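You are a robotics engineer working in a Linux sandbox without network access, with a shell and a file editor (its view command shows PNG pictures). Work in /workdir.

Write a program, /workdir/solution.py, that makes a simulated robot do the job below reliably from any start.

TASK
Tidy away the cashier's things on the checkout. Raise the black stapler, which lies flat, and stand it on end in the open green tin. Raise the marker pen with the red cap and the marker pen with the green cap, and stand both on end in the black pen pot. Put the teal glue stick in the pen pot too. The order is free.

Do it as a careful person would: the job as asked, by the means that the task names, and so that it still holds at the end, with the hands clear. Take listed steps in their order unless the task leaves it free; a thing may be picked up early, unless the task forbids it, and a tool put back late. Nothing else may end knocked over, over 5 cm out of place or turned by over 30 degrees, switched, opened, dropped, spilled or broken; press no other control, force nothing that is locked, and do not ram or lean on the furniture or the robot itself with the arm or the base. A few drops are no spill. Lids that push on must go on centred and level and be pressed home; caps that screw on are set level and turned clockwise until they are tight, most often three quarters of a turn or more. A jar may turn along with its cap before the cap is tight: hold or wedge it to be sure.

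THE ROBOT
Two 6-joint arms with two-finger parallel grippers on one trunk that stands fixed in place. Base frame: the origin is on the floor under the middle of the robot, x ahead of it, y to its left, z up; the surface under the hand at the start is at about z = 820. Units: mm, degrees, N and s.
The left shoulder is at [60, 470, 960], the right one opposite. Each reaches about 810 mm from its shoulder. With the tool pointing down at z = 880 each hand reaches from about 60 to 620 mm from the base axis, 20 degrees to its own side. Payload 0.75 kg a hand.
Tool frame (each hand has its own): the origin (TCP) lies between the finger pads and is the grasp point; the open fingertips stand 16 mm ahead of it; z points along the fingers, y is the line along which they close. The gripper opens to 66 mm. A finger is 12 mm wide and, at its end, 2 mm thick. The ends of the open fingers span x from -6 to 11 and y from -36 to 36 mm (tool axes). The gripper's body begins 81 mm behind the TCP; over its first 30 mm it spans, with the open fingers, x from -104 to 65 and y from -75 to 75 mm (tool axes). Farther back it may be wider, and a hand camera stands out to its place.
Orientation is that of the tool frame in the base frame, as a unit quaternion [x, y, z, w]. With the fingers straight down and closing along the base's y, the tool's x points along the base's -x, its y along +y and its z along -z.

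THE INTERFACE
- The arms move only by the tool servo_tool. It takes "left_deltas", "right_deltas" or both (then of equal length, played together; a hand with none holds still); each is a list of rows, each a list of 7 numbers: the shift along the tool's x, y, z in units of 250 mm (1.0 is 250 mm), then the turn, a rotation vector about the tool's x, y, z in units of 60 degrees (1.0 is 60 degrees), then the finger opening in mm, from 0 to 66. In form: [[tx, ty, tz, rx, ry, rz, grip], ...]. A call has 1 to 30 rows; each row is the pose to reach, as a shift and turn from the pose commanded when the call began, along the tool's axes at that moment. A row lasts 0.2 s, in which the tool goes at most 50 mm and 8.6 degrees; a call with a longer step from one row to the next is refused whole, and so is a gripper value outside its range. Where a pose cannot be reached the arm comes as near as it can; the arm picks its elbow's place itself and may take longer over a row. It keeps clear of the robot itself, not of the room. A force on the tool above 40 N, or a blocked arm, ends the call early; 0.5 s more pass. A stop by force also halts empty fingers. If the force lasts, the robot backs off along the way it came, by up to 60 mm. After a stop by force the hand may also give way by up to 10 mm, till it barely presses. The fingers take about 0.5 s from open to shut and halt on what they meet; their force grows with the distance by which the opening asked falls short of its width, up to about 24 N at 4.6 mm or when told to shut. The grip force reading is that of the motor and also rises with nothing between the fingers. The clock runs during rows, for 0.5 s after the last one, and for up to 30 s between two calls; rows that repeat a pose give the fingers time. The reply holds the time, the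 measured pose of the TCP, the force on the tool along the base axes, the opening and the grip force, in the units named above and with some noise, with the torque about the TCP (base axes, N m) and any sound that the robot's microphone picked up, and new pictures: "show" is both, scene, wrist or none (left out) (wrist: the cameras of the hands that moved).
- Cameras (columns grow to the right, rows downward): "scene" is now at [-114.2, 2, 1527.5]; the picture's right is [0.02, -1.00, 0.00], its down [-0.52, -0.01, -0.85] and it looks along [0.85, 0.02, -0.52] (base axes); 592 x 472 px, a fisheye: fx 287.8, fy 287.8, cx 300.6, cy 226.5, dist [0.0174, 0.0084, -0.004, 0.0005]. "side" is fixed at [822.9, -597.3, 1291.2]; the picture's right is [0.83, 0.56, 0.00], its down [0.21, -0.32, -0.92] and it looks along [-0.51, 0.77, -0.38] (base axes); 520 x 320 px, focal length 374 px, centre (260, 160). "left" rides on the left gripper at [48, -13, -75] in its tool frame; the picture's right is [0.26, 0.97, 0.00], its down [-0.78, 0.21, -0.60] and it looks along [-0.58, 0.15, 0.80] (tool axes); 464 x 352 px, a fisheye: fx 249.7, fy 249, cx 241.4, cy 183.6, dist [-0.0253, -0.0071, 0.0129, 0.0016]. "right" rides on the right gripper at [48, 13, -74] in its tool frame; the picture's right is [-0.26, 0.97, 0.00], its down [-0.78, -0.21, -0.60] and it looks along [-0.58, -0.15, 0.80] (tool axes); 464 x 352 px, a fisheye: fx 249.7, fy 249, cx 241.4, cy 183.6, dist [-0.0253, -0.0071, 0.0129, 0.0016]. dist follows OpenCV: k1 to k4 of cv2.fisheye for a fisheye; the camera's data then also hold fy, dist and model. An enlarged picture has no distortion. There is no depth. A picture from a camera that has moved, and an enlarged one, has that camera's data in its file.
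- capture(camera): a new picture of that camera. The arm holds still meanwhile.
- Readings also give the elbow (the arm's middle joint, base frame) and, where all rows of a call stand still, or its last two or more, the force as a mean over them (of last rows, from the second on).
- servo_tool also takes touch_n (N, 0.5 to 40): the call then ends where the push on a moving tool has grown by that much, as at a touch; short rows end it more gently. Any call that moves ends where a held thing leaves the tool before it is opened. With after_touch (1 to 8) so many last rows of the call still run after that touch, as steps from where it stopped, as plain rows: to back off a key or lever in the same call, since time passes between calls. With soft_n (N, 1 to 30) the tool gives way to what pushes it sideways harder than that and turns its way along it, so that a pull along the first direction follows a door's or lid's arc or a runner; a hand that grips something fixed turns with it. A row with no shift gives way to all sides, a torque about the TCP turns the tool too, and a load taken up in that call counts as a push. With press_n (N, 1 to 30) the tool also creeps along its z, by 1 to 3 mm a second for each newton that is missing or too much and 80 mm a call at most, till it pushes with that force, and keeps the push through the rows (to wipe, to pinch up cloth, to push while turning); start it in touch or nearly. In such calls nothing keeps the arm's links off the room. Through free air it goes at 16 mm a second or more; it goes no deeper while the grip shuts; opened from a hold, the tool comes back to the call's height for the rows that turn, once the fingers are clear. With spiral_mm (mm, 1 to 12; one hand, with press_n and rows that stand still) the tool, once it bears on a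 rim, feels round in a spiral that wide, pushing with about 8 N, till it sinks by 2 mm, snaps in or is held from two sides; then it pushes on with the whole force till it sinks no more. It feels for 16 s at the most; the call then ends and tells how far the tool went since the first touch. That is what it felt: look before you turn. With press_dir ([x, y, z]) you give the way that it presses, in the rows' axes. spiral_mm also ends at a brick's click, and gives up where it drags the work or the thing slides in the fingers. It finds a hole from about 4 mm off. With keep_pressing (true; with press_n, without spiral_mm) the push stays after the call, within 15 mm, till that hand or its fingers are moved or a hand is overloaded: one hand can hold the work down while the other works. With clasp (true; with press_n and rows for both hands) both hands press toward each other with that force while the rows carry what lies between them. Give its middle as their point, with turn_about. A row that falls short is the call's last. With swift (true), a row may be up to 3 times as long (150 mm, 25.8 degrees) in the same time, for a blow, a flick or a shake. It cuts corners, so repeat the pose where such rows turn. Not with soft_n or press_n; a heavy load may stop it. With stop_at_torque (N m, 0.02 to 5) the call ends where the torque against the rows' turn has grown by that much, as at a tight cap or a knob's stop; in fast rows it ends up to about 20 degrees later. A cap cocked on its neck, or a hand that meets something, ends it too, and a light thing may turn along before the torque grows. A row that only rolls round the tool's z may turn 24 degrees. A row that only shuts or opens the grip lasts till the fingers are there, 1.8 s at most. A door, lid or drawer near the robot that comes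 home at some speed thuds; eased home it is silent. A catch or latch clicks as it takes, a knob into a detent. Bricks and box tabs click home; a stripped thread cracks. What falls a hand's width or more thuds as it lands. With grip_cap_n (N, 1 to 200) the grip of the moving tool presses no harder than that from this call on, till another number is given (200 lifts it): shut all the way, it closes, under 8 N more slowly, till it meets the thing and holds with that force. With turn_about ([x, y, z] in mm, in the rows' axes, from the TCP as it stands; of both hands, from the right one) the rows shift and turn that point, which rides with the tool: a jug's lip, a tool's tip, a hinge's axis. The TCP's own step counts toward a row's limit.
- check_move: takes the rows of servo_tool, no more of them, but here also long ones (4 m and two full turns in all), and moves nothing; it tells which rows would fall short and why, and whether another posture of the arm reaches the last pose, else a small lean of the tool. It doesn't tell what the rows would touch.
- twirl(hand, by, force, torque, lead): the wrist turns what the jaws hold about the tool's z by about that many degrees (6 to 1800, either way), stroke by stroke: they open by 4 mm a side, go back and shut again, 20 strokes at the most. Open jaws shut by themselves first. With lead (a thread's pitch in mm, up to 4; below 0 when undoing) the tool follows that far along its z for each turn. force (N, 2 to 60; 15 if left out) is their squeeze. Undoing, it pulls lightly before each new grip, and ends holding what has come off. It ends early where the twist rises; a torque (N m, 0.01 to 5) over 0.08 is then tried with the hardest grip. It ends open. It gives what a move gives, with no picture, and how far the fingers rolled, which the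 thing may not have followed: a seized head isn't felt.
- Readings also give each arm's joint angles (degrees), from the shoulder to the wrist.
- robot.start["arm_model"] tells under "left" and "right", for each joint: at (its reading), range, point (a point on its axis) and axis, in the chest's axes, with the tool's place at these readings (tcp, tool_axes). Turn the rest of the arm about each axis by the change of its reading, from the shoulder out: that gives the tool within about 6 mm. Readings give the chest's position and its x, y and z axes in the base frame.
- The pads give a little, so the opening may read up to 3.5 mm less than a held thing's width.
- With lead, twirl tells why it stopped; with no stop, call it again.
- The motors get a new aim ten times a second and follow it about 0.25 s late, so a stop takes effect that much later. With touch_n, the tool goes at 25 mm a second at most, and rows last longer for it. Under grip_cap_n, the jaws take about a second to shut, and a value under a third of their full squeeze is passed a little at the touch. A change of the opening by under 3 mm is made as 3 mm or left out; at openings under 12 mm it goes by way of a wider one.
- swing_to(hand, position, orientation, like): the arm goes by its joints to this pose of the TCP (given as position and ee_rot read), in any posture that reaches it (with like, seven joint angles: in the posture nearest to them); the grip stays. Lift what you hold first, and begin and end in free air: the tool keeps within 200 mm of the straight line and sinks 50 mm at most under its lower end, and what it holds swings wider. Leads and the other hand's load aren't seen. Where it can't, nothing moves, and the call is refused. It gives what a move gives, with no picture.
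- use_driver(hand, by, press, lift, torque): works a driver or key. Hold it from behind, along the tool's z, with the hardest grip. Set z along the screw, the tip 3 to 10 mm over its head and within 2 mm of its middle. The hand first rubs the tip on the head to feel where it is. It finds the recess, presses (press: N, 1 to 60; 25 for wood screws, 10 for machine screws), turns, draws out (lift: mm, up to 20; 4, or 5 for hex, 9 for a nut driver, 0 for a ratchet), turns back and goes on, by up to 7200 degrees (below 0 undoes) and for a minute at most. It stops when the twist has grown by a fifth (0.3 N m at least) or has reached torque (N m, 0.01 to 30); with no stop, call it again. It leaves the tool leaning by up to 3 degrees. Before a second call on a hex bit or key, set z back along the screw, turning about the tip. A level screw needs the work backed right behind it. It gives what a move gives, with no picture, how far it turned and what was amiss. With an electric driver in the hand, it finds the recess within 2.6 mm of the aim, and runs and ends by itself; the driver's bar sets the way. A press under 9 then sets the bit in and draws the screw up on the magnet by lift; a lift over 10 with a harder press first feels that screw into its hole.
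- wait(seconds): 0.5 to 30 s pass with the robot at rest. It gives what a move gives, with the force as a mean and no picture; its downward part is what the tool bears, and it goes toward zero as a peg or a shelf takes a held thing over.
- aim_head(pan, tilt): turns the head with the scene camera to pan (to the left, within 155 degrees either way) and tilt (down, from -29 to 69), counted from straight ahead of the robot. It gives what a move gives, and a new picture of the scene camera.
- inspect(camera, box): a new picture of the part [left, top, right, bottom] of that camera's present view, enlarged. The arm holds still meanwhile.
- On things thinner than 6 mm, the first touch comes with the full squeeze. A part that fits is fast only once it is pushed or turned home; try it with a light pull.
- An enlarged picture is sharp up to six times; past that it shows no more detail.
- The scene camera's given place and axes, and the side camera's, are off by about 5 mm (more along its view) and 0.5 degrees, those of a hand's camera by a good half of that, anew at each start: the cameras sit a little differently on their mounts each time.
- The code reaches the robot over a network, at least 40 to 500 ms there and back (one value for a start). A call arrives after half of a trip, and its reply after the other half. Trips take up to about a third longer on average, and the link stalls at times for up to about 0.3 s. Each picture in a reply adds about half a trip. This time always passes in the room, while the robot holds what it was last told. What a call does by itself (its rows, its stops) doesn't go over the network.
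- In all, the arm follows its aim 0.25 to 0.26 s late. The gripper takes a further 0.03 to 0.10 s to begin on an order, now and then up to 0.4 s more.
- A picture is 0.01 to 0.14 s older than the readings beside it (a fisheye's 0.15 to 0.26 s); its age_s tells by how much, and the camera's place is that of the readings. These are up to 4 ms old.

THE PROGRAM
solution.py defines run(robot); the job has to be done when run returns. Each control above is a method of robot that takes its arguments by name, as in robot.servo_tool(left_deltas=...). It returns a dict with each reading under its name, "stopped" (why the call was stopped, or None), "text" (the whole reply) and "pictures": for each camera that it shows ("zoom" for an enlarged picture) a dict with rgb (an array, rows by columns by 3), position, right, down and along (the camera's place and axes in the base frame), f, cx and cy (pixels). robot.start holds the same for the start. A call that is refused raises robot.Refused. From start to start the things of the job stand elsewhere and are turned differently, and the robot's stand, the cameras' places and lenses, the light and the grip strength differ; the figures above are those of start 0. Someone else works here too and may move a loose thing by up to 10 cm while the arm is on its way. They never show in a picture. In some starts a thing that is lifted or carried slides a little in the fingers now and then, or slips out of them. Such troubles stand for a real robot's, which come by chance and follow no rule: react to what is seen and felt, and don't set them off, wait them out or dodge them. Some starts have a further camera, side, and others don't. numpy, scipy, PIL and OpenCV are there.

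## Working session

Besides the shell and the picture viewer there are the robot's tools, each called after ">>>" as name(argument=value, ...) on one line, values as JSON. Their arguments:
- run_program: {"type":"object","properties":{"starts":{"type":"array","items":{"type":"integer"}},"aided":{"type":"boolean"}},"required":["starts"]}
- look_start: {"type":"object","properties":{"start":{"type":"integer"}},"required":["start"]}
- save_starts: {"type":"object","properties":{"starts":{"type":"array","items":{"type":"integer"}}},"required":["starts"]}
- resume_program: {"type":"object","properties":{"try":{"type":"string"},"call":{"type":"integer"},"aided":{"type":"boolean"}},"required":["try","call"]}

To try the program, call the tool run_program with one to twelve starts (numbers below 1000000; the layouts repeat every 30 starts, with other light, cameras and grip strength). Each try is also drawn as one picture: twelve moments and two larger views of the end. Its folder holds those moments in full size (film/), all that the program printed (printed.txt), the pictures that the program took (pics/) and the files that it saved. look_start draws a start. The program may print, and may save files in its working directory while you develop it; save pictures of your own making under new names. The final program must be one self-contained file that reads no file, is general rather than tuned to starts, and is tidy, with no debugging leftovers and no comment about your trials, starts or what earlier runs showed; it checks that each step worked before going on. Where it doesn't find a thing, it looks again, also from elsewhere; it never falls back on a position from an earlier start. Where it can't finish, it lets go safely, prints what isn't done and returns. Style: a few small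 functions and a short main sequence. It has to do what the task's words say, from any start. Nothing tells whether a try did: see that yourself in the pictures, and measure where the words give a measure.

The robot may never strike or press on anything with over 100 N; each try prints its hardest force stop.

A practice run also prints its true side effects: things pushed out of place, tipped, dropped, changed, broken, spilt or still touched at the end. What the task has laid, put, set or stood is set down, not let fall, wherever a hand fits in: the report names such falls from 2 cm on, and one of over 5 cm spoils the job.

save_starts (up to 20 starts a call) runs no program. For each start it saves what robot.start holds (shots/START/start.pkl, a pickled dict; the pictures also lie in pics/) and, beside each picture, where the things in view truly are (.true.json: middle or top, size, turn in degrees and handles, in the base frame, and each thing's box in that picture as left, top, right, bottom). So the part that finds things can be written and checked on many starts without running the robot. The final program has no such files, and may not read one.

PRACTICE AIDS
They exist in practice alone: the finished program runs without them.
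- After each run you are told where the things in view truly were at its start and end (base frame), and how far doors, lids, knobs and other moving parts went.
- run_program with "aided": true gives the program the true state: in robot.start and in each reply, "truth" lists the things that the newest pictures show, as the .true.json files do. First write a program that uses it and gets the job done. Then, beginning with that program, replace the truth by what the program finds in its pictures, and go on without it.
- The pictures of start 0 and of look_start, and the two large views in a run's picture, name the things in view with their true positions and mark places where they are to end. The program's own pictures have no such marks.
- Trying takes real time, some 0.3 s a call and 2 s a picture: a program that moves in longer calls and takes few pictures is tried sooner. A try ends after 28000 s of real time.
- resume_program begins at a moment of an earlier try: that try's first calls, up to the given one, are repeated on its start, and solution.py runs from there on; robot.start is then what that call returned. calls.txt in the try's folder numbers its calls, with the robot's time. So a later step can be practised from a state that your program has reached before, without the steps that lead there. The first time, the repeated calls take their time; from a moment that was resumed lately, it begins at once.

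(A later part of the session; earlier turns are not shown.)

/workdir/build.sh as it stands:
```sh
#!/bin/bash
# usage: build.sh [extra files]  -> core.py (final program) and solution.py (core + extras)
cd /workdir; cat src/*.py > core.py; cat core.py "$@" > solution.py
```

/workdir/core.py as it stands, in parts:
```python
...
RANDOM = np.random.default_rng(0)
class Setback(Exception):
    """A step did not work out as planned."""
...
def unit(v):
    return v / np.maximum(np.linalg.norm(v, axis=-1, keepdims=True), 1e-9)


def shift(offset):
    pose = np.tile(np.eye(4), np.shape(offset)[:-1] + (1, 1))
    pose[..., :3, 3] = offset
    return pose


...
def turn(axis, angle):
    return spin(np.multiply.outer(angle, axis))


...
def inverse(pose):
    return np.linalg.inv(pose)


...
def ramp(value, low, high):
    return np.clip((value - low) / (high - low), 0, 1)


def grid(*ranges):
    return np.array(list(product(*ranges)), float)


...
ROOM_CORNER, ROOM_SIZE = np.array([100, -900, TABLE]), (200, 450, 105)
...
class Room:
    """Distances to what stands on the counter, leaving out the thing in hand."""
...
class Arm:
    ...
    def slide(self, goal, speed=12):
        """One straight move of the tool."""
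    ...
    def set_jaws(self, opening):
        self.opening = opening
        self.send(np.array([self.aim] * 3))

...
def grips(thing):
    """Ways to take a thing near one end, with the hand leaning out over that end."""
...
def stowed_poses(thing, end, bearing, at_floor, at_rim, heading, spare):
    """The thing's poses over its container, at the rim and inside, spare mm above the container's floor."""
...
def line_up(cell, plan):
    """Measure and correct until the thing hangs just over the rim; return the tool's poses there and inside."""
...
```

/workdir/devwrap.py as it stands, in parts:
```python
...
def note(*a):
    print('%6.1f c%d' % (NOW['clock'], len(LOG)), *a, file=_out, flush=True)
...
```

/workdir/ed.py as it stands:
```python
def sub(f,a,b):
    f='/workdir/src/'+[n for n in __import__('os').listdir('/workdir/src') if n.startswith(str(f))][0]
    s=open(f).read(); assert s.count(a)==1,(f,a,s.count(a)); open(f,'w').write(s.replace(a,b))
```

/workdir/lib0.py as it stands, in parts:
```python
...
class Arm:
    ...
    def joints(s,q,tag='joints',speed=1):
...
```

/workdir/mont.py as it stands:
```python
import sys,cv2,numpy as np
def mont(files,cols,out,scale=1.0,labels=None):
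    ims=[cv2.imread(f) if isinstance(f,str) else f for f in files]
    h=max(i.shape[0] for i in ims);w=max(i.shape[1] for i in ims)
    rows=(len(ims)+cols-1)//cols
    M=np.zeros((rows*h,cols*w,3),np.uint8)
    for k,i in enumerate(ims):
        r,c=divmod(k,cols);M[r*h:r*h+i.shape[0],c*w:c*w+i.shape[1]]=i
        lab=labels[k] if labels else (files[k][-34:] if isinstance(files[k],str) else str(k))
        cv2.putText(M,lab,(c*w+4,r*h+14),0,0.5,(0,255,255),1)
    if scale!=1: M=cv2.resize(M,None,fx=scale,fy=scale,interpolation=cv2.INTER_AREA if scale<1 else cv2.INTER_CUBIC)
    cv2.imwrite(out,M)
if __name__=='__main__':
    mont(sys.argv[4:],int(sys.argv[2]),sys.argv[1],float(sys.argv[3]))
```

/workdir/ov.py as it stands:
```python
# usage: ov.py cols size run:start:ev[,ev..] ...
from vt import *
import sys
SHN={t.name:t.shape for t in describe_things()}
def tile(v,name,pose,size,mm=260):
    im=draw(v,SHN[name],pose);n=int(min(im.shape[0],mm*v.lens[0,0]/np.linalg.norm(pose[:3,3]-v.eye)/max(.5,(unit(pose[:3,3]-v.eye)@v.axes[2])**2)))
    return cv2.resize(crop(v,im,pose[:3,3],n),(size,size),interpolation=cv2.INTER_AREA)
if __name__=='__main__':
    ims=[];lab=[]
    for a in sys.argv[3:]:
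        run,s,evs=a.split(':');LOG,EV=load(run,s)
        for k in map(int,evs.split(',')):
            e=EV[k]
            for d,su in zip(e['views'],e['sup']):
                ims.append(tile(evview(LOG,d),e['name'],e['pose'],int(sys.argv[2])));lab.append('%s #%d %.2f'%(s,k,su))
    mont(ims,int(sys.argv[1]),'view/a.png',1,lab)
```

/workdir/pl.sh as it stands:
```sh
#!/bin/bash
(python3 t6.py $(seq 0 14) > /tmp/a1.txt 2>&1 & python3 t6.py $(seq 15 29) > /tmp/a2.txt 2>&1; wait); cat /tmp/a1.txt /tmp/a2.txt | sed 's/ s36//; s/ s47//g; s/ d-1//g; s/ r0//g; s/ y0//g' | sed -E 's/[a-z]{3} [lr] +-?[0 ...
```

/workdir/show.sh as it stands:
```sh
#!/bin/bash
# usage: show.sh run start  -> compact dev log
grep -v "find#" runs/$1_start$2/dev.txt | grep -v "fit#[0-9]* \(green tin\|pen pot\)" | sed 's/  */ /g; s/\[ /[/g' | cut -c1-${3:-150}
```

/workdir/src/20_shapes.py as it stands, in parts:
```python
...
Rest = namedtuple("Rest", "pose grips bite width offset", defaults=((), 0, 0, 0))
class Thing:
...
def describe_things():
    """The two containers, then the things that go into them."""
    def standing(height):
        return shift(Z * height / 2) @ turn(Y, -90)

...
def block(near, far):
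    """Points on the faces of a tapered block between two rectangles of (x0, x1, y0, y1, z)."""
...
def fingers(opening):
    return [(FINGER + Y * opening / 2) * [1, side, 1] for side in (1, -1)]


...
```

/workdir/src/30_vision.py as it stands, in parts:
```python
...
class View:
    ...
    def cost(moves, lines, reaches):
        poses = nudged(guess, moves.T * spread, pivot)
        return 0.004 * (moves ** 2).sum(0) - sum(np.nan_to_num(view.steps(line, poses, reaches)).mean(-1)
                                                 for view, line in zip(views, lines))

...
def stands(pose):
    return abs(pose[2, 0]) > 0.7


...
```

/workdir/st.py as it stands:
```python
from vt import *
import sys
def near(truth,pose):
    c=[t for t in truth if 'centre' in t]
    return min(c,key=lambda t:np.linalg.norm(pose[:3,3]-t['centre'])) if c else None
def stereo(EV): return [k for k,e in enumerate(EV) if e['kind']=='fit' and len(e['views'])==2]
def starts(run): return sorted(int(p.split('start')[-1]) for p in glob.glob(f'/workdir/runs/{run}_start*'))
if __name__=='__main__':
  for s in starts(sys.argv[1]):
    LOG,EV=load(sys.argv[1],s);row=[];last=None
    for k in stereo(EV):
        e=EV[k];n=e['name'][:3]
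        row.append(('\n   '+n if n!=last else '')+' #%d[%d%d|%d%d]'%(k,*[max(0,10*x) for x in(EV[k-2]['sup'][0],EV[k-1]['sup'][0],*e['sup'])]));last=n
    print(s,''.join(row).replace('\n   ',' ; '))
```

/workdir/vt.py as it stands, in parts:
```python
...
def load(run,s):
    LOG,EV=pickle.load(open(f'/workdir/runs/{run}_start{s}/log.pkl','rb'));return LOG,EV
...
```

```bash
cd /workdir && cat > drop.py <<'E'

# ---- dev only: let go of the stapler and the glue part-way through their first carry
_carry, _dropped = carry, set()
def carry(plan, tool):
    n = plan.thing.name
    if n in ('stapler', 'glue stick') and n not in _dropped:
        _dropped.add(n); arm = plan.arm
        rng = np.random.default_rng(int(abs(arm.pose[0, 3]) * 10))
        axis = plan.thing.pose[:3, 0] if n == 'stapler' else unit(np.r_[rng.normal(size=2), 0])
        for ang in rng.permutation([70, -70]).tolist() + [45, -45] if n == 'stapler' else (30, -30):
            c = shift(arm.pose[:3, 3])
            try: arm.slide(shift(25 * Z * (n == 'stapler')) @ c @ turn(axis, ang) @ inverse(c) @ arm.pose); break
            except Setback: pass
        arm.set_jaws(60); note('DROPPED', n, ang)
        raise Setback('test drop')
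    _carry(plan, tool)
E
./build.sh devwrap.py drop.py
```

```text
(no output)
```

>>> run_program(starts=[60,69,75,81,71,88], aided=true)

```text
start 60: the program ran to its end; ended at 475 s after 313 calls; force stops 0; side effects: none; picture: runs/019_start60/film.png
truly, at the start (base frame, mm): stapler middle [484.0, 264.0, 836.0], turned 57.0 degrees; marker pen middle [370.0, 255.0, 829.0], turned -82.0 degrees; pot of pens top [436.0, -7.0, 824.0], turned 14.0 degrees; marker pen middle [591.0, -138.0, 829.0], turned -95.0 degrees; glue stick middle [433.0, -165.0, 868.0], turned -113.0 degrees; pen pot middle [436.0, -7.0, 869.0], turned 14.0 degrees; stapler arm middle [484.0, 265.0, 861.0], turned to -0.0 degrees (shut 0.0, open 9.0); coffee tin middle [590.0, 9.0, 875.0], turned -69.0 degrees
truly, at the end (base frame, mm): stapler middle [592.0, -9.0, 926.0], turned 90.0 degrees; marker pen middle [429.0, 4.0, 891.0], turned -80.0 degrees; pot of pens top [442.0, -6.0, 824.0], turned 14.0 degrees; marker pen middle [456.0, -15.0, 889.0], turned -84.0 degrees; glue stick middle [435.0, -20.0, 873.0], turned -67.0 degrees; snowman figure middle [628.0, 586.0, 987.0], turned 1.0 degrees; food tin middle [592.0, -549.0, 875.0], turned -69.0 degrees; shoe polish jar middle [593.0, 467.0, 857.0], turned 1.0 degrees; tea box middle [609.0, -418.0, 860.0], turned -77.0 degrees
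truly, parts that move: stapler arm turns from 0 (shut) to 9 (open) degrees: -0 at the start, -0 to -0 on the way, -0 at the end; checkout second drawer slides from 0 (shut) to 640 (open) mm: 0 at the start, 0 to 0 on the way, 0 at the end; checkout first door turns from 0 (shut) to 100 (open) degrees: 0 at the start, 0 to 0 on the way, 0 at the end
Setback: test drop.
Setback: test drop.
Setback: the glue stick stops short of the floor.
Setback: the glue stick stops short of the floor.

start 69: the program ran to its end; ended at 593 s after 392 calls; force stops 0; side effects: none; picture: runs/019_start69/film.png
truly, at the start (base frame, mm): stapler middle [443.0, 61.0, 836.0], turned -155.0 degrees; grounds tin top [595.0, 31.0, 824.0], turned 4.0 degrees; marker pen middle [427.0, 334.0, 829.0], turned 132.0 degrees; pot of pens top [297.0, -75.0, 824.0], turned -52.0 degrees; marker pen middle [464.0, -140.0, 829.0], turned 149.0 degrees; glue stick middle [517.0, -250.0, 868.0], turned 161.0 degrees; pen pot middle [297.0, -75.0, 869.0], turned -52.0 degrees; stapler arm middle [442.0, 61.0, 861.0], turned to -0.0 degrees (shut 0.0, open 9.0); coffee tin middle [595.0, 31.0, 875.0], turned 4.0 degrees; pepper sauce bottle middle [582.0, -322.0, 902.0], turned -93.0 degrees
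truly, at the end (base frame, mm): stapler middle [596.0, 27.0, 926.0], turned -4.0 degrees; marker pen middle [327.0, -81.0, 892.0], turned 171.0 degrees; pot of pens top [302.0, -74.0, 824.0], turned -55.0 degrees; marker pen middle [284.0, -72.0, 889.0], turned 26.0 degrees; glue stick middle [296.0, -91.0, 872.0], turned -85.0 degrees; food tin middle [521.0, -569.0, 875.0], turned -73.0 degrees; tea box middle [547.0, -441.0, 860.0], turned -81.0 degrees; snowman figure middle [633.0, 560.0, 987.0], turned -3.0 degrees; pepper sauce bottle middle [583.0, -324.0, 902.0], turned -92.0 degrees; shoe polish jar middle [590.0, 444.0, 857.0], turned -3.0 degrees; food tin middle [537.0, -670.0, 875.0], turned -93.0 degrees
truly, parts that move: stapler arm turns from 0 (shut) to 9 (open) degrees: -0 at the start, -0 to 0.4 on the way, -0 at the end; checkout second drawer slides from 0 (shut) to 640 (open) mm: 0 at the start, 0 to 0 on the way, 0 at the end; checkout first door turns from 0 (shut) to 100 (open) degrees: 0 at the start, 0 to 0 on the way, 0 at the end
Setback: test drop.
Setback: test drop.
Setback: the glue stick stops short of the floor.
Setback: the glue stick stops short of the floor.
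Setback: the glue stick stops short of the floor.

start 75: the program ran to its end; ended at 644 s after 360 calls; force stops 0; side effects: none; picture: runs/019_start75/film.png
truly, at the start (base frame, mm): stapler middle [306.0, 205.0, 836.0], turned 108.0 degrees; marker pen middle [395.0, 404.0, 829.0], turned 124.0 degrees; pot of pens top [327.0, -26.0, 824.0], turned -41.0 degrees; marker pen middle [601.0, -76.0, 829.0], turned -176.0 degrees; glue stick middle [507.0, -226.0, 868.0], turned -85.0 degrees; stapler arm middle [306.0, 206.0, 861.0], turned to -0.0 degrees (shut 0.0, open 9.0); pen pot middle [327.0, -26.0, 869.0], turned -41.0 degrees; coffee tin middle [534.0, 41.0, 875.0], turned 121.0 degrees
truly, at the end (base frame, mm): stapler middle [528.0, 25.0, 924.0], turned -158.0 degrees; marker pen middle [342.0, -11.0, 892.0], turned -61.0 degrees; pot of pens top [330.0, -22.0, 824.0], turned -42.0 degrees; marker pen middle [318.0, -14.0, 891.0], turned 47.0 degrees; glue stick middle [326.0, -46.0, 872.0], turned 74.0 degrees; snowman figure middle [603.0, 625.0, 987.0], turned 3.0 degrees; shoe polish jar middle [572.0, 506.0, 857.0], turned 3.0 degrees; food tin middle [605.0, -509.0, 875.0], turned -67.0 degrees
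truly, parts that move: stapler arm turns from 0 (shut) to 9 (open) degrees: -0 at the start, -0 to -0 on the way, -0 at the end; checkout first door turns from 0 (shut) to 100 (open) degrees: 0 at the start, 0 to 0 on the way, 0 at the end; checkout second drawer slides from 0 (shut) to 640 (open) mm: 0 at the start, 0 to 0 on the way, 0 at the end
Setback: test drop.
Setback: test drop.
Setback: stopped in row 6 (right hand): the held thing left the tool.
Setback: the glue stick stops short of the floor.
Setback: the glue stick stops short of the floor.
Setback: stopped in row 1 (right hand): the held thing left the tool.

start 81: the program ran to its end; ended at 699 s after 449 calls; force stops 0; side effects: none; picture: runs/019_start81/film.png
truly, at the start (base frame, mm): stapler middle [447.0, 58.0, 836.0], turned -160.0 degrees; grounds tin top [549.0, -115.0, 824.0], turned 169.0 degrees; marker pen middle [371.0, 255.0, 829.0], turned -175.0 degrees; pot of pens top [281.0, -155.0, 824.0], turned -78.0 degrees; marker pen middle [429.0, -309.0, 829.0], turned -6.0 degrees; glue stick middle [538.0, -301.0, 868.0], turned 140.0 degrees; snowman figure middle [656.0, 500.0, 987.0], turned -4.0 degrees; pen pot middle [281.0, -155.0, 869.0], turned -78.0 degrees; pepper sauce bottle middle [587.0, -381.0, 902.0], turned -94.0 degrees; shoe polish jar middle [610.0, 385.0, 857.0], turned -4.0 degrees; coffee tin middle [549.0, -115.0, 875.0], turned 169.0 degrees; tea box middle [549.0, -499.0, 860.0], turned -82.0 degrees; soda bottle middle [680.0, -497.0, 928.0], turned -94.0 degrees; stapler arm middle [446.0, 58.0, 861.0], turned to -0.0 degrees (shut 0.0, open 9.0); food tin middle [521.0, -627.0, 875.0], turned -74.0 degrees
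truly, at the end (base frame, mm): stapler middle [565.0, -114.0, 925.0], turned -46.0 degrees; grounds tin top [549.0, -115.0, 824.0], turned 169.0 degrees; marker pen middle [277.0, -150.0, 891.0], turned -98.0 degrees; pot of pens top [289.0, -151.0, 824.0], turned -77.0 degrees; marker pen middle [310.0, -148.0, 891.0], turned 134.0 degrees; glue stick middle [304.0, -169.0, 873.0], turned 134.0 degrees; tea box middle [549.0, -499.0, 860.0], turned -82.0 degrees; food tin middle [521.0, -627.0, 875.0], turned -74.0 degrees; pepper sauce bottle middle [587.0, -381.0, 902.0], turned -94.0 degrees; pen pot middle [289.0, -151.0, 869.0], turned -77.0 degrees; snowman figure middle [656.0, 500.0, 987.0], turned -4.0 degrees
truly, parts that move: stapler arm turns from 0 (shut) to 9 (open) degrees: -0 at the start, -0 to -0 on the way, -0 at the end; checkout second drawer slides from 0 (shut) to 640 (open) mm: 0 at the start, 0 to 0 on the way, 0 at the end; checkout first door turns from 0 (shut) to 100 (open) degrees: 0 at the start, 0 to 0 on the way, 0 at the end
Setback: test drop.
Setback: the stapler is not where it was.
Setback: test drop.
Setback: stopped in row 1 (right hand): the held thing left the tool.
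Setback: the glue stick stops short of the floor.
Setback: the glue stick stops short of the floor.
Setback: the green marker stops short of the floor.
Setback: the green marker stops short of the floor.
Setback: the green marker stops short of the floor.

start 71: the program ran to its end; ended at 504 s after 335 calls; force stops 0; side effects: none; picture: runs/019_start71/film.png
truly, at the start (base frame, mm): stapler middle [433.0, 173.0, 836.0], turned 153.0 degrees; grounds tin top [480.0, 8.0, 824.0], turned 120.0 degrees; marker pen middle [502.0, 319.0, 829.0], turned -81.0 degrees; pot of pens top [284.0, -114.0, 824.0], turned 102.0 degrees; marker pen middle [505.0, -170.0, 829.0], turned 22.0 degrees; glue stick middle [511.0, -247.0, 868.0], turned 0.0 degrees; pen pot middle [284.0, -114.0, 869.0], turned 102.0 degrees; stapler arm middle [432.0, 173.0, 861.0], turned to -0.0 degrees (shut 0.0, open 9.0); coffee tin middle [480.0, 8.0, 875.0], turned 120.0 degrees
truly, at the end (base frame, mm): stapler middle [494.0, 0.0, 924.0], turned 13.0 degrees; grounds tin top [480.0, 8.0, 824.0], turned 120.0 degrees; marker pen middle [263.0, -105.0, 892.0], turned 6.0 degrees; pot of pens top [285.0, -112.0, 824.0], turned 101.0 degrees; marker pen middle [305.0, -107.0, 890.0], turned 151.0 degrees; glue stick middle [302.0, -129.0, 872.0], turned 83.0 degrees; food tin middle [526.0, -580.0, 875.0], turned -73.0 degrees; tea box middle [553.0, -452.0, 860.0], turned -81.0 degrees; snowman figure middle [651.0, 547.0, 987.0], turned -3.0 degrees; pepper sauce bottle middle [590.0, -334.0, 902.0], turned -93.0 degrees; food tin middle [541.0, -682.0, 875.0], turned -93.0 degrees; shoe polish jar middle [607.0, 432.0, 857.0], turned -3.0 degrees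; pen pot middle [285.0, -112.0, 869.0], turned 101.0 degrees
truly, parts that move: stapler arm turns from 0 (shut) to 9 (open) degrees: -0 at the start, -0 to -0 on the way, -0 at the end; checkout second drawer slides from 0 (shut) to 640 (open) mm: 0 at the start, 0 to 0 on the way, 0 at the end
Setback: test drop.
Setback: test drop.
Setback: the glue stick stops short of the floor.
Setback: the glue stick stops short of the floor.
Setback: stopped in row 4 (right hand): the held thing left the tool.

start 88: the program ran to its end; ended at 1210 s after 537 calls; force stops 0; side effects: stapler on the floor; picture: runs/019_start88/film.png
truly, at the start (base frame, mm): stapler middle [332.0, -76.0, 836.0], turned 103.0 degrees; grounds tin top [658.0, -256.0, 824.0], turned -173.0 degrees; marker pen middle [376.0, 83.0, 829.0], turned -74.0 degrees; pot of pens top [453.0, -295.0, 824.0], turned -124.0 degrees; marker pen middle [511.0, -485.0, 829.0], turned 84.0 degrees; glue stick middle [430.0, -496.0, 868.0], turned -5.0 degrees; pen pot middle [453.0, -295.0, 869.0], turned -124.0 degrees
truly, at the end (base frame, mm): stapler middle [218.0, -437.0, 19.0], turned 117.0 degrees; marker pen middle [434.0, -315.0, 892.0], turned 53.0 degrees; pot of pens top [447.0, -299.0, 824.0], turned -124.0 degrees; marker pen middle [469.0, -303.0, 891.0], turned -14.0 degrees; glue stick middle [433.0, -284.0, 872.0], turned -145.0 degrees; pen pot middle [447.0, -299.0, 869.0], turned -124.0 degrees; pepper sauce bottle middle [608.0, -557.0, 902.0], turned -96.0 degrees
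truly, parts that move: stapler arm turns from 0 (shut) to 9 (open) degrees: -0 at the start, -0 to -0 on the way, -0 at the end; checkout first door turns from 0 (shut) to 100 (open) degrees: 0 at the start, 0 to 0 on the way, -0 at the end; checkout second drawer slides from 0 (shut) to 640 (open) mm: 0 at the start, 0 to 0 on the way, 0 at the end; price gun trigger slides from 0 (shut) to 9 (open) mm: -0 at the start, -0 to -0 on the way, -0 at the end
Setback: test drop.
Setback: test drop.
Not done: the stapler is not in the green tin.
```

```bash
cd /workdir && ls runs | tail -8 && for s in 60 69 75 81 71 88; do echo == $s; ./show.sh 019 $s 125 | grep "PLAN\|DROPPED\|STOP" | sed 's/ [0-9.]*s$//; s/ cost//'; done; python rel.py 019 | grep ^glu
```

```text
018_start57
018_start58
019_start60
019_start69
019_start71
019_start75
019_start81
019_start88
== 60
 5.3 c19 PLAN#9 stapler left 3.3 e-1 s20 t14 A r0 y0 [0. 0. 0. 288. -1.]
 48.8 c34 DROPPED stapler -45
 57.7 c45 PLAN#18 stapler left 3.3 e-1 s20 t14 A r0 y0 [0. 0. 0. 288. -1.]
 135.7 c96 PLAN#40 glue stick right 5.9 e+1 s37 t56 A r0 y0 [90. 21. 13. 72. -1.]
 167.6 c110 DROPPED glue stick 30
 175.7 c120 PLAN#49 glue stick right 12.2 e-1 s36 t28 A r8 y0 [270. 21. 13. 96. 8.]
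 300.2 c199 PLAN#86 red marker right 14.9 e+1 s47 t14 A r24 y14 [60. 16. 23. 84. -1.]
 385.9 c255 PLAN#105 green marker left 5.3 e+1 s47 t14 B r0 y0 [135. 19. 23. 276. -1.]
== 69
 5.2 c16 PLAN#6 stapler left 4.5 e+1 s20 t28 A r4 y0 [0. 0. 0. 300. -1.]
 43.8 c31 DROPPED stapler 45
 52.0 c52 PLAN#24 stapler left 11.4 e+1 s45 t14 A r12 y0 [0. 0. 0. 216. -1.]
 178.9 c118 PLAN#50 glue stick right 2.7 e+1 s37 t70 A r0 y0 [105. 21. 13. 108. -1.]
 211.7 c133 DROPPED glue stick -30
 220.0 c146 PLAN#60 glue stick right 10.7 e+1 s36 t35 A r0 y0 [315. 21. 13. 132. 8.]
 349.8 c232 PLAN#90 glue stick left 12.3 e-1 s36 t42 A r0 y0 [270. 21. 13. 252. 8.]
 435.7 c286 PLAN#109 red marker right 6.0 e-1 s47 t21 B r16 y0 [90. 16. 23. 96. -1.]
 512.2 c338 PLAN#128 green marker left 2.6 e-1 s47 t14 B r0 y0 [345. 22. 23. 240. -1.]
== 75
 5.8 c16 PLAN#6 stapler left 1.8 e+1 s20 t14 A r0 y0 [0. 0. 0. 276. -1.]
 50.4 c30 DROPPED stapler 70
 59.8 c41 PLAN#15 stapler left 2.1 e+1 s20 t21 A r0 y0 [0. 0. 0. 288. -1.]
 138.9 c87 PLAN#33 glue stick right 2.7 e+1 s37 t63 B r0 y0 [90. 21. 13. 96. -1.]
 175.5 c101 DROPPED glue stick 30
 183.4 c111 PLAN#42 glue stick right 19.0 e+1 s36 t28 A r24 y14 [300. 21. 13. 120. 8.]
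 235.2 c129 STOP stopped in row 6 (right hand): the held thing left the tool; the commanded pose is now the measured one
 246.6 c150 PLAN#60 glue stick right 13.5 e+1 s36 t28 A r16 y0 [300. 21. 13. 120. 8.]
 390.6 c219 PLAN#88 red marker right 3.8 e+1 s47 t35 A r16 y0 [150. 16. 23. 96. -1.]
 432.0 c238 STOP stopped in row 1 (right hand): the held thing left the tool; the commanded pose is now the measured one
 442.1 c254 PLAN#102 red marker right 18.8 e+1 s47 t21 A r32 y0 [150. 16. 23. 120. -1.]
 541.9 c304 PLAN#118 green marker left 1.9 e+1 s47 t21 A r0 y0 [30. 19. 23. 252. -1.]
== 81
 4.2 c16 PLAN#6 stapler right 0.8 e+1 s20 t42 A r0 y0 [0. 0. 0. 60. -1.]
 42.0 c30 DROPPED stapler -45
 51.3 c41 PLAN#15 stapler right 1.3 e+1 s20 t35 A r0 y0 [0. 0. 0. 60. -1.]
 79.7 c57 PLAN#24 stapler left 11.6 e+1 s20 t35 A r0 y0 RELAY [370. 0. 850.]
 138.8 c93 PLAN#33 stapler right 1.3 e+1 s20 t35 B r0 y0 [0. 0. 0. 72. -1.]
 220.6 c145 PLAN#55 glue stick right 5.7 e+1 s37 t56 A r0 y0 [120. 21. 13. 156. -1.]
 257.4 c160 DROPPED glue stick 30
 267.1 c171 PLAN#64 glue stick right 14.0 e+1 s36 t28 A r0 y0 [330. 21. 13. 156. 8.]
 309.8 c190 STOP stopped in row 1 (right hand): the held thing left the tool; the commanded pose is now the measured one
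 317.4 c200 PLAN#73 glue stick right 15.6 e+1 s36 t35 A r0 y0 [330. 21. 13. 156. 8.]
 424.5 c271 PLAN#107 red marker right 2.1 e-1 s47 t21 A r0 y0 [75. 16. 23. 84. -1.]
 500.4 c321 PLAN#126 green marker left 5.4 e+1 s47 t7 B r0 y0 [180. 16. 23. 264. -1.]
 613.7 c394 PLAN#153 green marker left 8.5 e-1 s47 t21 A r8 y0 [180. 16. 23. 264. -1.]
== 71
 5.3 c16 PLAN#6 stapler left 1.1 e+1 s20 t21 A r0 y0 [0. 0. 0. 276. -1.]
 42.5 c30 DROPPED stapler 70
 50.7 c41 PLAN#15 stapler left 1.2 e+1 s20 t21 A r0 y0 [0. 0. 0. 276. -1.]
 122.2 c90 PLAN#37 glue stick right 2.7 e+1 s37 t70 B r0 y0 [150. 21. 13. 144. -1.]
 154.4 c104 DROPPED glue stick 30
 167.7 c116 PLAN#46 glue stick right 23.4 e-1 s36 t35 A r16 y0 [345. 21. 13. 156. 8.]
 284.0 c193 PLAN#83 red marker right 1.4 e-1 s47 t21 A r0 y0 [75. 16. 23. 84. -1.]
 317.0 c211 STOP stopped in row 4 (right hand): the held thing left the tool; the commanded pose is now the measured one
 324.0 c221 PLAN#92 red marker right 2.4 e-1 s47 t21 A r0 y0 [75. 16. 23. 84. -1.]
 396.9 c269 PLAN#108 green marker left 16.0 e+1 s47 t0 B r0 y0 [165. 22. 23. 348. -1.]
== 88
 3.8 c23 PLAN#13 stapler right 5.6 e-1 s20 t35 A r4 y0 [0. 0. 0. 48. -1.]
 47.0 c37 DROPPED stapler 70
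 168.9 c84 PLAN#51 glue stick right 2.7 e+1 s37 t70 B r0 y0 [90. 21. 13. 84. -1.]
 195.0 c98 DROPPED glue stick 30
 310.1 c145 PLAN#89 glue stick right 11.4 e+1 s36 t42 A r0 y0 [75. 21. 13. 108. 8.]
 508.5 c235 PLAN#137 red marker right 4.5 e+1 s47 t14 A r0 y15 [345. 16. 23. 48. -1.]
 678.8 c322 PLAN#185 green marker right 4.3 e+1 s47 t28 A r0 y0 [240. 19. 23. 60. -1.]
glu e+1 s36 t28 A 019  75 r cost 13.5 w 23.4 r16 y0 [300. 21. 13. 120. 8.] | dz 33 z 894->872 tilt 4
glu e+1 s36 t35 A 019  69 r cost 10.7 w 23.4 r0 y0 [315. 21. 13. 132. 8.] | dz -4 z 836->833 tilt 94
glu e+1 s36 t35 A 019  81 r cost 15.6 w 23.8 r0 y0 [330. 21. 13. 156. 8.] | dz 26 z 890->873 tilt 4
glu e+1 s36 t42 A 019  88 r cost 11.4 w 23.4 r0 y0 [ 75. 21. 13. 108. 8.] | dz 42 z 885->873 tilt 3
glu e+1 s37 t56 A 019  60 r cost 5.9 w 23.5 r0 y0 [90. 21. 13. 72. -1.] | dz 28 z 915->833 tilt 33
glu e+1 s37 t56 A 019  81 r cost 5.7 w 23.2 r0 y0 [120. 21. 13. 156. -1.] | dz 31 z 913->833 tilt 29
glu e+1 s37 t63 B 019  75 r cost 2.7 w 22.6 r0 y0 [90. 21. 13. 96. -1.] | dz 28 z 914->833 tilt 28
glu e+1 s37 t70 A 019  69 r cost 2.7 w 24.1 r0 y0 [105. 21. 13. 108. -1.] | dz 22 z 916->833 tilt 27
glu e+1 s37 t70 B 019  71 r cost 2.7 w 21.3 r0 y0 [150. 21. 13. 144. -1.] | dz 23 z 916->832 tilt 31
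glu e+1 s37 t70 B 019  88 r cost 2.7 w 23.4 r0 y0 [90. 21. 13. 84. -1.] | dz 37 z 905->833 tilt 28
glu e-1 s36 t28 A 019  60 r cost 12.2 w 23.5 r8 y0 [270. 21. 13. 96. 8.] | dz 19 z 900->873 tilt 178
glu e-1 s36 t35 A 019  71 r cost 23.4 w 23.6 r16 y0 [345. 21. 13. 156. 8.] | dz 33 z 893->873 tilt 178
glu e-1 s36 t42 A 019  69 l cost 12.3 w 23.8 r0 y0 [270. 21. 13. 252. 8.] | dz 25 z 879->874 tilt 176
```

```bash
cd /workdir && cat tr.py; ./show.sh 019 81 150 | awk '$1>480 && $1<600' | grep -v "stapler\|settle.*e2 -" | cut -c1-140 | head -32
```

```text
# truth trace: tr.py run start from to name...
from vt import *
import sys
LOG,EV=load(sys.argv[1],sys.argv[2])
for i in range(int(sys.argv[3]),int(sys.argv[4])+1):
    e=LOG[i-1]
    if e['name']=='inspect': continue
    h=e['kw'].get('hand') or ('left' if 'left_deltas' in e['kw'] else 'right');r=e['r']
    print(i,r['clock'],h[0],len(e['kw'].get(h+'_deltas',[])),np.round(r[h+'_position']).astype(int),'w',r[h+'_gripper_width'],'F',np.round(r[h+'_wrist_force']).astype(int),[l for l in r['text'].split('\n') if 'sound' in l])
 482.2 c306 settle r n 1 goal [286.9 -137.4 927.4] err [-0.1 0.6 2.2] rot 0.5 e2 0.17 F [-0.3, -2.0, 8.9] w 15.6
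 484.6 c308 grip r 26 w 26.4 f 0.1
 500.4 c318 inside#123 glue stick x [0.3 -0.1 10. ] sup 0.82 err [-10.8 -11.4 0.6] tilt 0 yaw 134.0
 500.4 c319 inside#124 red marker x [-0.1 0.1 -10. ] sup 0.65 err [-10.3 -11.4 -0.5] tilt 91 yaw 71.0
 500.4 c321 PLAN#126 green marker left cost 5.4 e+1 s47 t7 B r0 y0 [180. 16. 23. 264. -1.] 4.8s
 518.7 c324 fit#127 green marker d [21.1 9.4 1.5] rot [0.9 -2.1 -3.6] sup [0.86] err [8.3 -3.3 1.4] tilt 0 yaw -175.0
 520.8 c325 settle l n 1 goal [351.9 251.4 884.6] err [-0.6 -0.4 0.6] rot 0.1 e2 0.02 F [0.4, -1.6, 5.8] w 52.2
 520.8 c326 fit#128 green marker d [-3.8 -1.6 -0.2] rot [0.3 -0.6 0.1] sup [0.85] err [4.5 -4.9 1.2] tilt 0 yaw -175.0
 522.5 c327 settle l n 1 goal [330.2 248.5 862.2] err [-0. -1.2 1.2] rot 0.2 e2 0.02 F [1.5, -0.7, 6.6] w 52.2
 525.3 c330 settle l n 1 goal [325.9 248.4 844.2] err [0.5 -0.5 -0.2] rot 0.6 e2 0.01 F [2.3, -0.4, 6.9] w 52.2
 528.5 c333 grip l 32 w 32.2 f 0.0
 529.3 c334 settle l n 1 goal [325.9 248.4 835.2] err [0.2 -0.5 1.5] rot 0.2 e2 0.16 BEAR F [3.4, -4.6, 17.8] w 32.8
 531.7 c336 grip l 0 w 16.8 f 31.9
 541.5 c342 fit#131 green marker d [-2.5 0.5 5.6] rot [-6.5 4.8 5.6] sup [0.79, 0.67] err [-9.9 -10. 1.1] tilt 94 yaw 87.0
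 544.8 c345 fit#134 green marker d [-2. -0.2 3.3] rot [-1.5 0.5 10.9] sup [0.65, 0.76] err [-12.2 -9.6 3.7] tilt 87 yaw -165.0
 551.2 c348 settle l n 1 goal [254. -159.1 942.9] err [-1.4 -1.4 18.4] rot 2.3 e2 1.37 BEAR F [0.3, -3.4, 12.1] w 14.6
 552.1 c349 SETBACK the green marker stops short of the floor
 555.1 c352 fit#137 green marker d [0.2 1.1 -0.9] rot [-0.8 0.5 7.2] sup [0.54, 0.79] err [-10.7 -8.9 3.4] tilt 86 yaw -154.0
 558.9 c353 settle l n 1 goal [253.8 -160.3 1035.8] err [-2.2 0.4 0.3] rot 0.3 e2 0.24 F [2.3, -0.8, 5.3] w 14.6
 558.9 c355 fit#140 green marker d [0.2 -0.4 0.3] rot [-0. 0.4 1.9] sup [0.6, 0.78] err [-11. -10. 5.] tilt 85 yaw -155.0
 561.6 c356 settle l n 1 goal [253.2 -159.6 1035.4] err [-1.9 -0.1 -1.4] rot 0.5 e2 0.21 F [-2.3, 3.6, 2.9] w 14.6
 563.0 c357 settle l n 1 goal [253.2 -159.6 1007.4] err [0. 0.6 -0. ] rot 0.3 e2 0.07 F [0.2, -2.8, 5.4] w 14.4
 564.9 c358 settle l n 1 goal [253.2 -159.6 943.4] err [0. -1.7 17.7] rot 1.9 e2 1.30 BEAR F [-2.6, 3.9, 12.7] w 14.4
 565.7 c359 SETBACK the green marker stops short of the floor
 568.8 c362 fit#143 green marker d [0.6 0.3 -1.9] rot [0.3 0.3 5.2] sup [0.61, 0.79] err [-9.8 -9.8 1.9] tilt 85 yaw -153.0
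 572.4 c365 fit#146 green marker d [-0.1 -0.7 2.6] rot [-0.8 0.5 0. ] sup [0.51, 0.79] err [-11.5 -10.1 3.7] tilt 87 yaw -158.0
 578.4 c368 settle l n 1 goal [252.4 -159.4 942.9] err [0.8 -1.2 18.4] rot 2.1 e2 1.32 BEAR F [0.8, -3.3, 11.8] w 14.4
 579.3 c369 SETBACK the green marker stops short of the floor
 594.1 c376 settle l n 1 goal [398.8 304.3 841.1] err [1.7 0.1 -0.1] rot 0.5 e2 0.03 F [1.9, -1.7, 5.9] w 14.4
 595.0 c377 settle l n 1 goal [398.8 304.3 838.1] err [0.9 0.5 0.5] rot 0.3 e2 0.08 F [2.6, -1.8, 6.0] w 14.4
 596.7 c379 settle l n 1 goal [398.8 304.3 832.1] err [0.8 0.5 3. ] rot 0.2 e2 0.21 BEAR F [2.6, -0.9, 14.6] w 14.4
 599.1 c381 grip l 52 w 50.8 f 0.1
```

```bash
cd /workdir && cat > slip.py <<'E'
# calls around each "left the tool" stop
from vt import *
from st import starts
import sys
for run in sys.argv[1:]:
  for s in starts(run):
    LOG,EV=load(run,s)
    for i,l in enumerate(LOG):
        if 'left the tool' in (l['r'].get('stopped') or ''):
            h='left' if 'left_deltas' in l['kw'] else 'right';print('==',run,s,l['r']['stopped'][:20])
            for e in LOG[i-3:i+1]:
                if h+'_deltas' not in e['kw']: continue
                P=np.array(e['r'][h+'_position']);T=[t for t in e['truth'] or [] if t['name'] in('glue stick','marker pen','stapler')]
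                t=min(T,key=lambda t:np.linalg.norm(P-t['centre']));R=Rotation.from_quat(e['r'][h+'_ee_rot']).as_matrix()
                print('  t%.1f rows'%e['r']['clock'],len(e['kw'][h+'_deltas']),P,'w',e['r'][h+'_gripper_width'],t['name'][:3],t['centre'],'in tool',(t['centre']-P)@R,t.get('tilt'))
E
python slip.py 017 019
```

```text
== 017 10 stopped in row 1 (ri
  t233.4 rows 1 [ 434.2 -201.8  836. ] w 31.1 mar [475.0, -166.0, 829.0] in tool [-46.7  12.9  25.5] 0
  t234.8 rows 3 [ 436.4 -206.8  835.8] w 19.1 mar [484.0, -177.0, 829.0] in tool [-49.9   4.8  26.2] 3
  t236.6 rows 6 [ 436.1 -204.7  875.3] w 20.4 mar [478.0, -177.0, 838.0] in tool [-33.4   5.1  52.6] 8
  t237.8 rows 18 [ 437.  -204.7  881.8] w 0.0 mar [478.0, -176.0, 829.0] in tool [-26.9   6.8  67.2] 0
== 017 19 stopped in row 7 (le
  t352.6 rows 1 [433.6 279.9 836. ] w 31.0 mar [405.0, 251.0, 829.0] in tool [-41.2   1.9   2.2] 0
  t354.2 rows 3 [434.4 279.  836.3] w 18.9 mar [404.0, 251.0, 829.0] in tool [-41.9   0.    2.5] 0
  t356.3 rows 6 [435.4 279.3 875.5] w 18.0 mar [405.0, 251.0, 870.0] in tool [-41.9   0.3   0.7] 10
  t358.9 rows 18 [430.6 245.6 934.9] w 0.0 mar [438.0, 253.0, 830.0] in tool [  8.1 -14.8 104.1] 54
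== 019 71 stopped in row 4 (ri
  t311.7 rows 1 [ 465.7 -179.8  838.9] w 33.1 mar [503.0, -164.0, 830.0] in tool [-34.6  -0.2  22.9] 36
  t313.1 rows 3 [ 465.4 -177.7  839.3] w 15.8 mar [503.0, -163.0, 830.0] in tool [-34.2  -1.5  23.3] 35
  t314.9 rows 6 [ 463.8 -176.8  877.9] w 15.8 mar [502.0, -162.0, 868.0] in tool [-34.7  -1.9  23.9] 35
  t317.0 rows 18 [ 484.  -134.3  955.6] w 0.0 mar [487.0, -147.0, 830.0] in tool [ 57.2 -41.7 104.6] 108
== 019 75 stopped in row 6 (ri
  t229.9 rows 1 [ 518.5 -166.5  844.5] w 37.6 glu [531.0, -188.0, 832.0] in tool [-14.    1.8  24. ] 90
  t231.0 rows 1 [ 518.5 -166.6  844.6] w 37.4 glu [531.0, -188.0, 832.0] in tool [-13.9   1.8  24. ] 90
  t232.6 rows 3 [ 517.4 -166.8  843.1] w 23.6 glu [530.0, -192.0, 833.0] in tool [-18.5   2.3  23.4] 91
  t235.2 rows 6 [ 517.8 -166.2  882.4] w 0.0 glu [540.0, -191.0, 833.0] in tool [-1.3 -4.7 59.4] 90
== 019 75 stopped in row 1 (ri
  t426.9 rows 1 [558.7 -85.1 842.2] w 32.2 mar [601.0, -76.0, 829.0] in tool [-26.2   3.8  36.7] 0
  t428.5 rows 3 [558.5 -85.3 841.4] w 19.2 mar [601.0, -76.0, 829.0] in tool [-26.8   4.2  36.2] 0
  t430.8 rows 7 [557.8 -86.2 878.9] w 20.2 mar [593.0, -70.0, 837.0] in tool [-4.   3.1 56.8] 40
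  t432.0 rows 18 [558.7 -85.5 885.9] w 0.0 mar [594.0, -39.0, 830.0] in tool [ 8.4 27.7 75.5] 110
== 019 81 stopped in row 1 (ri
  t305.2 rows 1 [ 481.8 -251.1  840.3] w 37.8 glu [510.0, -271.0, 833.0] in tool [-26.3  -7.1  22.4] 90
  t306.6 rows 3 [ 481.5 -251.   840.3] w 23.6 glu [510.0, -272.0, 832.0] in tool [-26.4  -8.1  23.6] 90
  t308.5 rows 6 [ 482.7 -250.5  880.1] w 25.2 glu [507.0, -271.0, 835.0] in tool [-5.5 -9.7 54. ] 90
  t309.8 rows 17 [ 483.1 -250.2  885.4] w 0.0 glu [508.0, -275.0, 833.0] in tool [ -4.2 -13.7  61.4] 90
```

```bash
cd /workdir && python ov.py 4 380 019:81:134,146 && python - <<'E'
from vt import *
LOG,EV=load('019','81')
for i in (344,346,347,348,357,367):
    l=LOG[i]
    print(i+1,l['name'][:5],l['r'].get('left_position'),[(t['name'][:3],t.get('centre'),t.get('tilt')) for t in l['truth'] if t['name'] in('glue stick','pen pot','marker pen')])
print(Rotation.from_quat(LOG[347]['r']['left_ee_rot']).as_matrix().round(2).tolist())
for i in (187,188): print(LOG[i]['r']['right_grasp_force'])
E
```

```text
345 inspe None [('mar', [266.0, -153.0, 996.0], 87), ('mar', [297.0, -135.0, 892.0], 91), ('glu', [304.0, -169.0, 872.0], 0), ('pen', [289.0, -151.0, 869.0], 0)]
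347 servo [253.2, -159.8, 1006.3] [('mar', [268.0, -153.0, 964.0], 86), ('mar', [297.0, -135.0, 892.0], 91), ('glu', [304.0, -169.0, 872.0], 0), ('pen', [289.0, -151.0, 869.0], 0)]
348 servo [252.6, -160.5, 961.3] [('mar', [271.0, -155.0, 921.0], 87), ('mar', [297.0, -136.0, 892.0], 91), ('glu', [304.0, -169.0, 872.0], 0), ('pen', [289.0, -151.0, 869.0], 0)]
349 servo [252.4, -160.4, 961.2] [('mar', [271.0, -155.0, 920.0], 87), ('mar', [297.0, -136.0, 892.0], 91), ('glu', [304.0, -169.0, 872.0], 0), ('pen', [289.0, -151.0, 869.0], 0)]
358 servo [253.2, -161.3, 961.1] [('mar', [272.0, -155.0, 920.0], 86), ('mar', [297.0, -136.0, 892.0], 91), ('glu', [304.0, -169.0, 872.0], 0), ('pen', [289.0, -151.0, 869.0], 0)]
368 servo [253.2, -160.6, 961.3] [('mar', [271.0, -154.0, 920.0], 86), ('mar', [297.0, -136.0, 892.0], 91), ('glu', [304.0, -169.0, 872.0], 0), ('pen', [289.0, -151.0, 869.0], 0)]
[[0.19, 0.98, -0.07], [0.21, -0.11, -0.97], [-0.96, 0.17, -0.23]]
31.7
0.0
```

View /workdir/view/a.png

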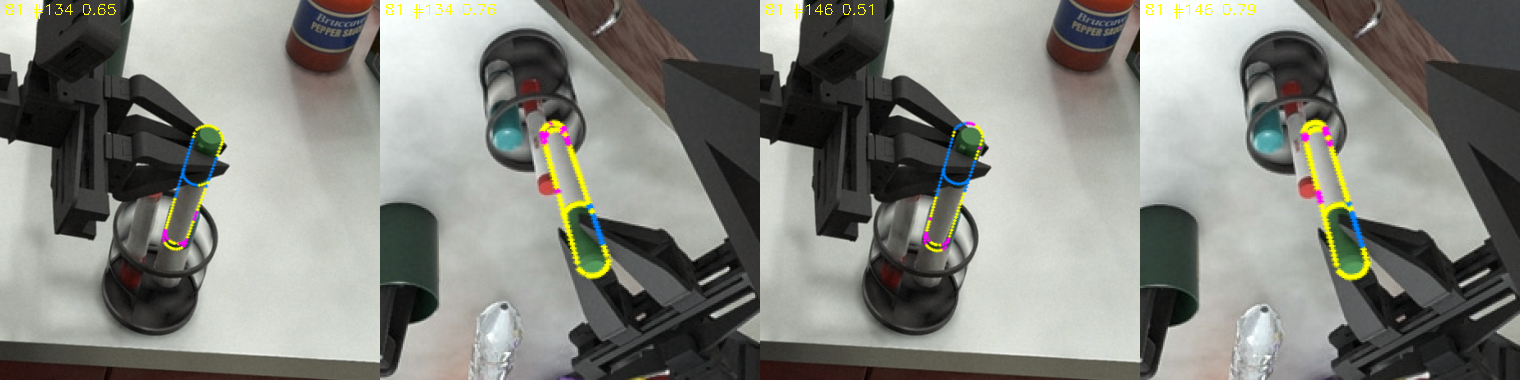

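```bash
cd /workdir && python - <<'E'
from ed import sub
sub(20,"def block(near, far):","def block(near, far, spacing=(16, 16, 16)):")
sub(20,"    share = grid(*[np.linspace(0, 1, 2 + int(size / 16)) for size in sizes])","    share = grid(*[np.linspace(0, 1, 2 + int(size / step)) for size, step in zip(sizes, spacing)])")
sub(20,"FINGER = block((-6, 11, 0, 2, 16), (-30, 30, 0, 22, -70))","FINGER = block((-6, 11, 0, 2, 16), (-30, 30, 0, 22, -70), (40, 40, 5))")
sub(20,"[(21, 13), (20, 17)]","[(21, 13), (18, 18), (15, 21)]")
sub(20,"Rest(standing(97), (37,), 10, 24), Rest(shift(12.3 * Z), (36, -36, 10, -10), 11, 24)","Rest(standing(97), (37, 42), 10, 24), Rest(shift(12.3 * Z), (40, -40, 10, -10), 11, 24)")
sub(20,"self.found, self.stowed, self.tries = False, False, 0","self.found, self.stowed, self.tries, self.blocked_goals = False, False, 0, []")
sub(60,"85 if upright else 45","85 if upright else 50")
sub(60,'''    cost[abs(joints - joints[0]).max((0, 2)) > 60] = np.inf
    ok = np.isfinite(cost)
    pinch,''','''    cost[abs(joints - joints[0]).max((0, 2)) > 60] = np.inf
    for blocked in thing.blocked_goals:
        cost += 10 * ramp(np.linalg.norm((goals - blocked + 180) % 360 - 180, axis=1), 45, 0)
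    ok = np.isfinite(cost)
    pinch,''')
sub(70,"return goals[np.argmin(costs + 2 * thing.tries * RANDOM.random(len(costs)))]","return goals[costs.argmin()]")
sub(70,'''over the rim; return the tool's poses there and inside."""''','''over the rim; return its goal in the container."""''')
sub(70,"        hover, entry, inside = stowed_poses","        hover, entry, _ = stowed_poses")
sub(70,"            return entry, inside\n","            return goal\n")
sub(70,'''    entry, inside = line_up(cell, plan)
''','''    goal = line_up(cell, plan)
    _, entry, inside = stowed_poses(thing, thing.grip.end, *goal) @ thing.grip.pose
''')
sub(70,'''            thing.tries += 1
            raise''','''            thing.tries += 1
            thing.blocked_goals.append(goal)
            raise''')
E
./build.sh devwrap.py; cat > q2.py <<'E'
# model: height of the glue's foot over the floor at which the fingers touch the rim
from vt import *
T=describe_things();pot,glue=T[1],T[3];pot.pose=shift([400,0,820])@pot.rest.pose
room=Room(np.zeros(ROOM_SIZE[:2]),np.ones(ROOM_SIZE[:2]),[pot])
for rest in glue.rests:
  glue.rest=rest;glue.pose=rest.pose
  for g in grips(glue):
    t=round(np.degrees(np.arcsin(-g.pose[0,2]*g.end)))
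    if g.end<0 or g.pose[0,3]<30 or g.pose[0,0]<0 or t not in(28,35,42,49,56): continue
    row=[]
    for st in glue.stances:
        sp=np.arange(-10,40.);G=grid([0],[st[0]],[st[1]],[0,180],sp)
        tools=stowed_poses(glue,1,*G.T)[2]@g.pose
        gap=room.gap(tools,np.concatenate(fingers(32))).reshape(2,-1).max(0)
        row.append([int(sp[np.argmax(gap>=k)]) for k in(-1,2,5)])
    print('stand' if stands(rest.pose) else 'lie','s%d t%d'%(g.pose[0,3],t),row)
E
python q2.py
```

```text
stand s37 t28 [[16, 16, 21], [12, 12, 18], [8, 8, 19]]
stand s37 t35 [[13, 13, 19], [8, 8, 20], [10, 10, 21]]
stand s37 t42 [[10, 10, 16], [4, 4, 22], [12, 12, 22]]
stand s37 t49 [[6, 6, 17], [0, 0, 18], [-5, -5, 24]]
stand s37 t56 [[0, 0, 20], [-7, -7, 20], [-10, -10, 25]]
stand s42 t28 [[11, 11, 16], [7, 7, 13], [3, 3, 14]]
stand s42 t35 [[8, 8, 14], [3, 3, 15], [5, 5, 16]]
stand s42 t42 [[5, 5, 11], [-1, -1, 17], [7, 7, 17]]
stand s42 t49 [[1, 1, 12], [-5, -5, 13], [10, 10, 19]]
stand s42 t56 [[-5, -5, 15], [-10, -10, 15], [12, 12, 20]]
lie s40 t28 [[13, 13, 18], [9, 9, 15], [6, 6, 21]]
lie s40 t35 [[10, 10, 14], [5, 5, 17], [7, 7, 18]]
lie s40 t42 [[7, 7, 12], [1, 1, 19], [9, 9, 19]]
lie s40 t49 [[1, 1, 14], [-5, -5, 20], [12, 12, 21]]
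```

```bash
cd /workdir && python - <<'E'
from ed import sub
sub(60,"(-1, 8))","(-1, 9))")
E
./build.sh devwrap.py
time timeout 575 ./pl.sh
```

```text
 0 19s
 1 sta r 15.7 e+1 s20 t28 A r4 | 23s
 2 sta r 10.6 e+1 s29 t14 A r8 | r16 | gre r 14.7 e-1 t42 A r8 y15 19s
 3 r24 | 21s
 4 glu r 10.2 e+1 s42 t42 A d9 | 21s
 5 sta l 12.0 e-1 s38 t7 B | red r 8.1 e+1 t14 B r24 | 23s
 6 sta l 8.2 e-1 s29 t14 A | 23s
 7 sta l 16.9 e-1 s29 t21 A r8 | red r 11.0 e-1 t35 A r16 | 21s
 8 red r 31.8 e+1 t21 B r32 y25 | 25s
 9 red r 8.0 e-1 t7 B | 23s
10 sta r 10.1 e+1 s29 t28 A r4 | 15s
11 22s
12 sta l 13.0 e+1 s38 t0 B | 23s
13 sta r 10.3 e-1 s38 t35 A r4 | 19s
14 gre r 9.1 e-1 t42 A r8 19s
15 r16 | 23s
16 glu r 13.4 e+1 s37 t21 B RELAY | gre l 8.4 e+1 t21 B 30s
17 glu r 9.2 e+1 s42 t42 A d9 | r16 | d9 21s
18 red r 8.5 e-1 t21 A r8 y15 | gre l 8.9 e-1 t28 A 22s
19 sta l 11.9 e+1 s20 t35 A RELAY | 27s
20 sta l 11.6 e+1 s20 t49 A RELAY | 28s
21 21s
22 red r 10.0 e+1 t21 A r24 y14 | sta r 41.5 e-1 s20 t7 A d9 r16 35s
23 glu l 7.6 e+1 s42 t49 A | 18s
24 sta l 7.4 e+1 s29 t14 B r8 | red r 10.5 e-1 t21 A r24 y14 | 21s
25 sta l 19.7 e+1 s20 t49 A RELAY | 30s
26 sta l 10.7 e+1 s20 t21 A RELAY | 29s
27 sta l 18.2 e+1 s38 t-7 B r8 | 27s
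28 gre r 7.0 e+1 t42 A 19s
29 sta l 17.7 e+1 s20 t0 A RELAY | sta r 8.8 e-1 s20 t21 A | 27s
real	6m21.595s
user	11m2.449s
sys	0m22.834s
```

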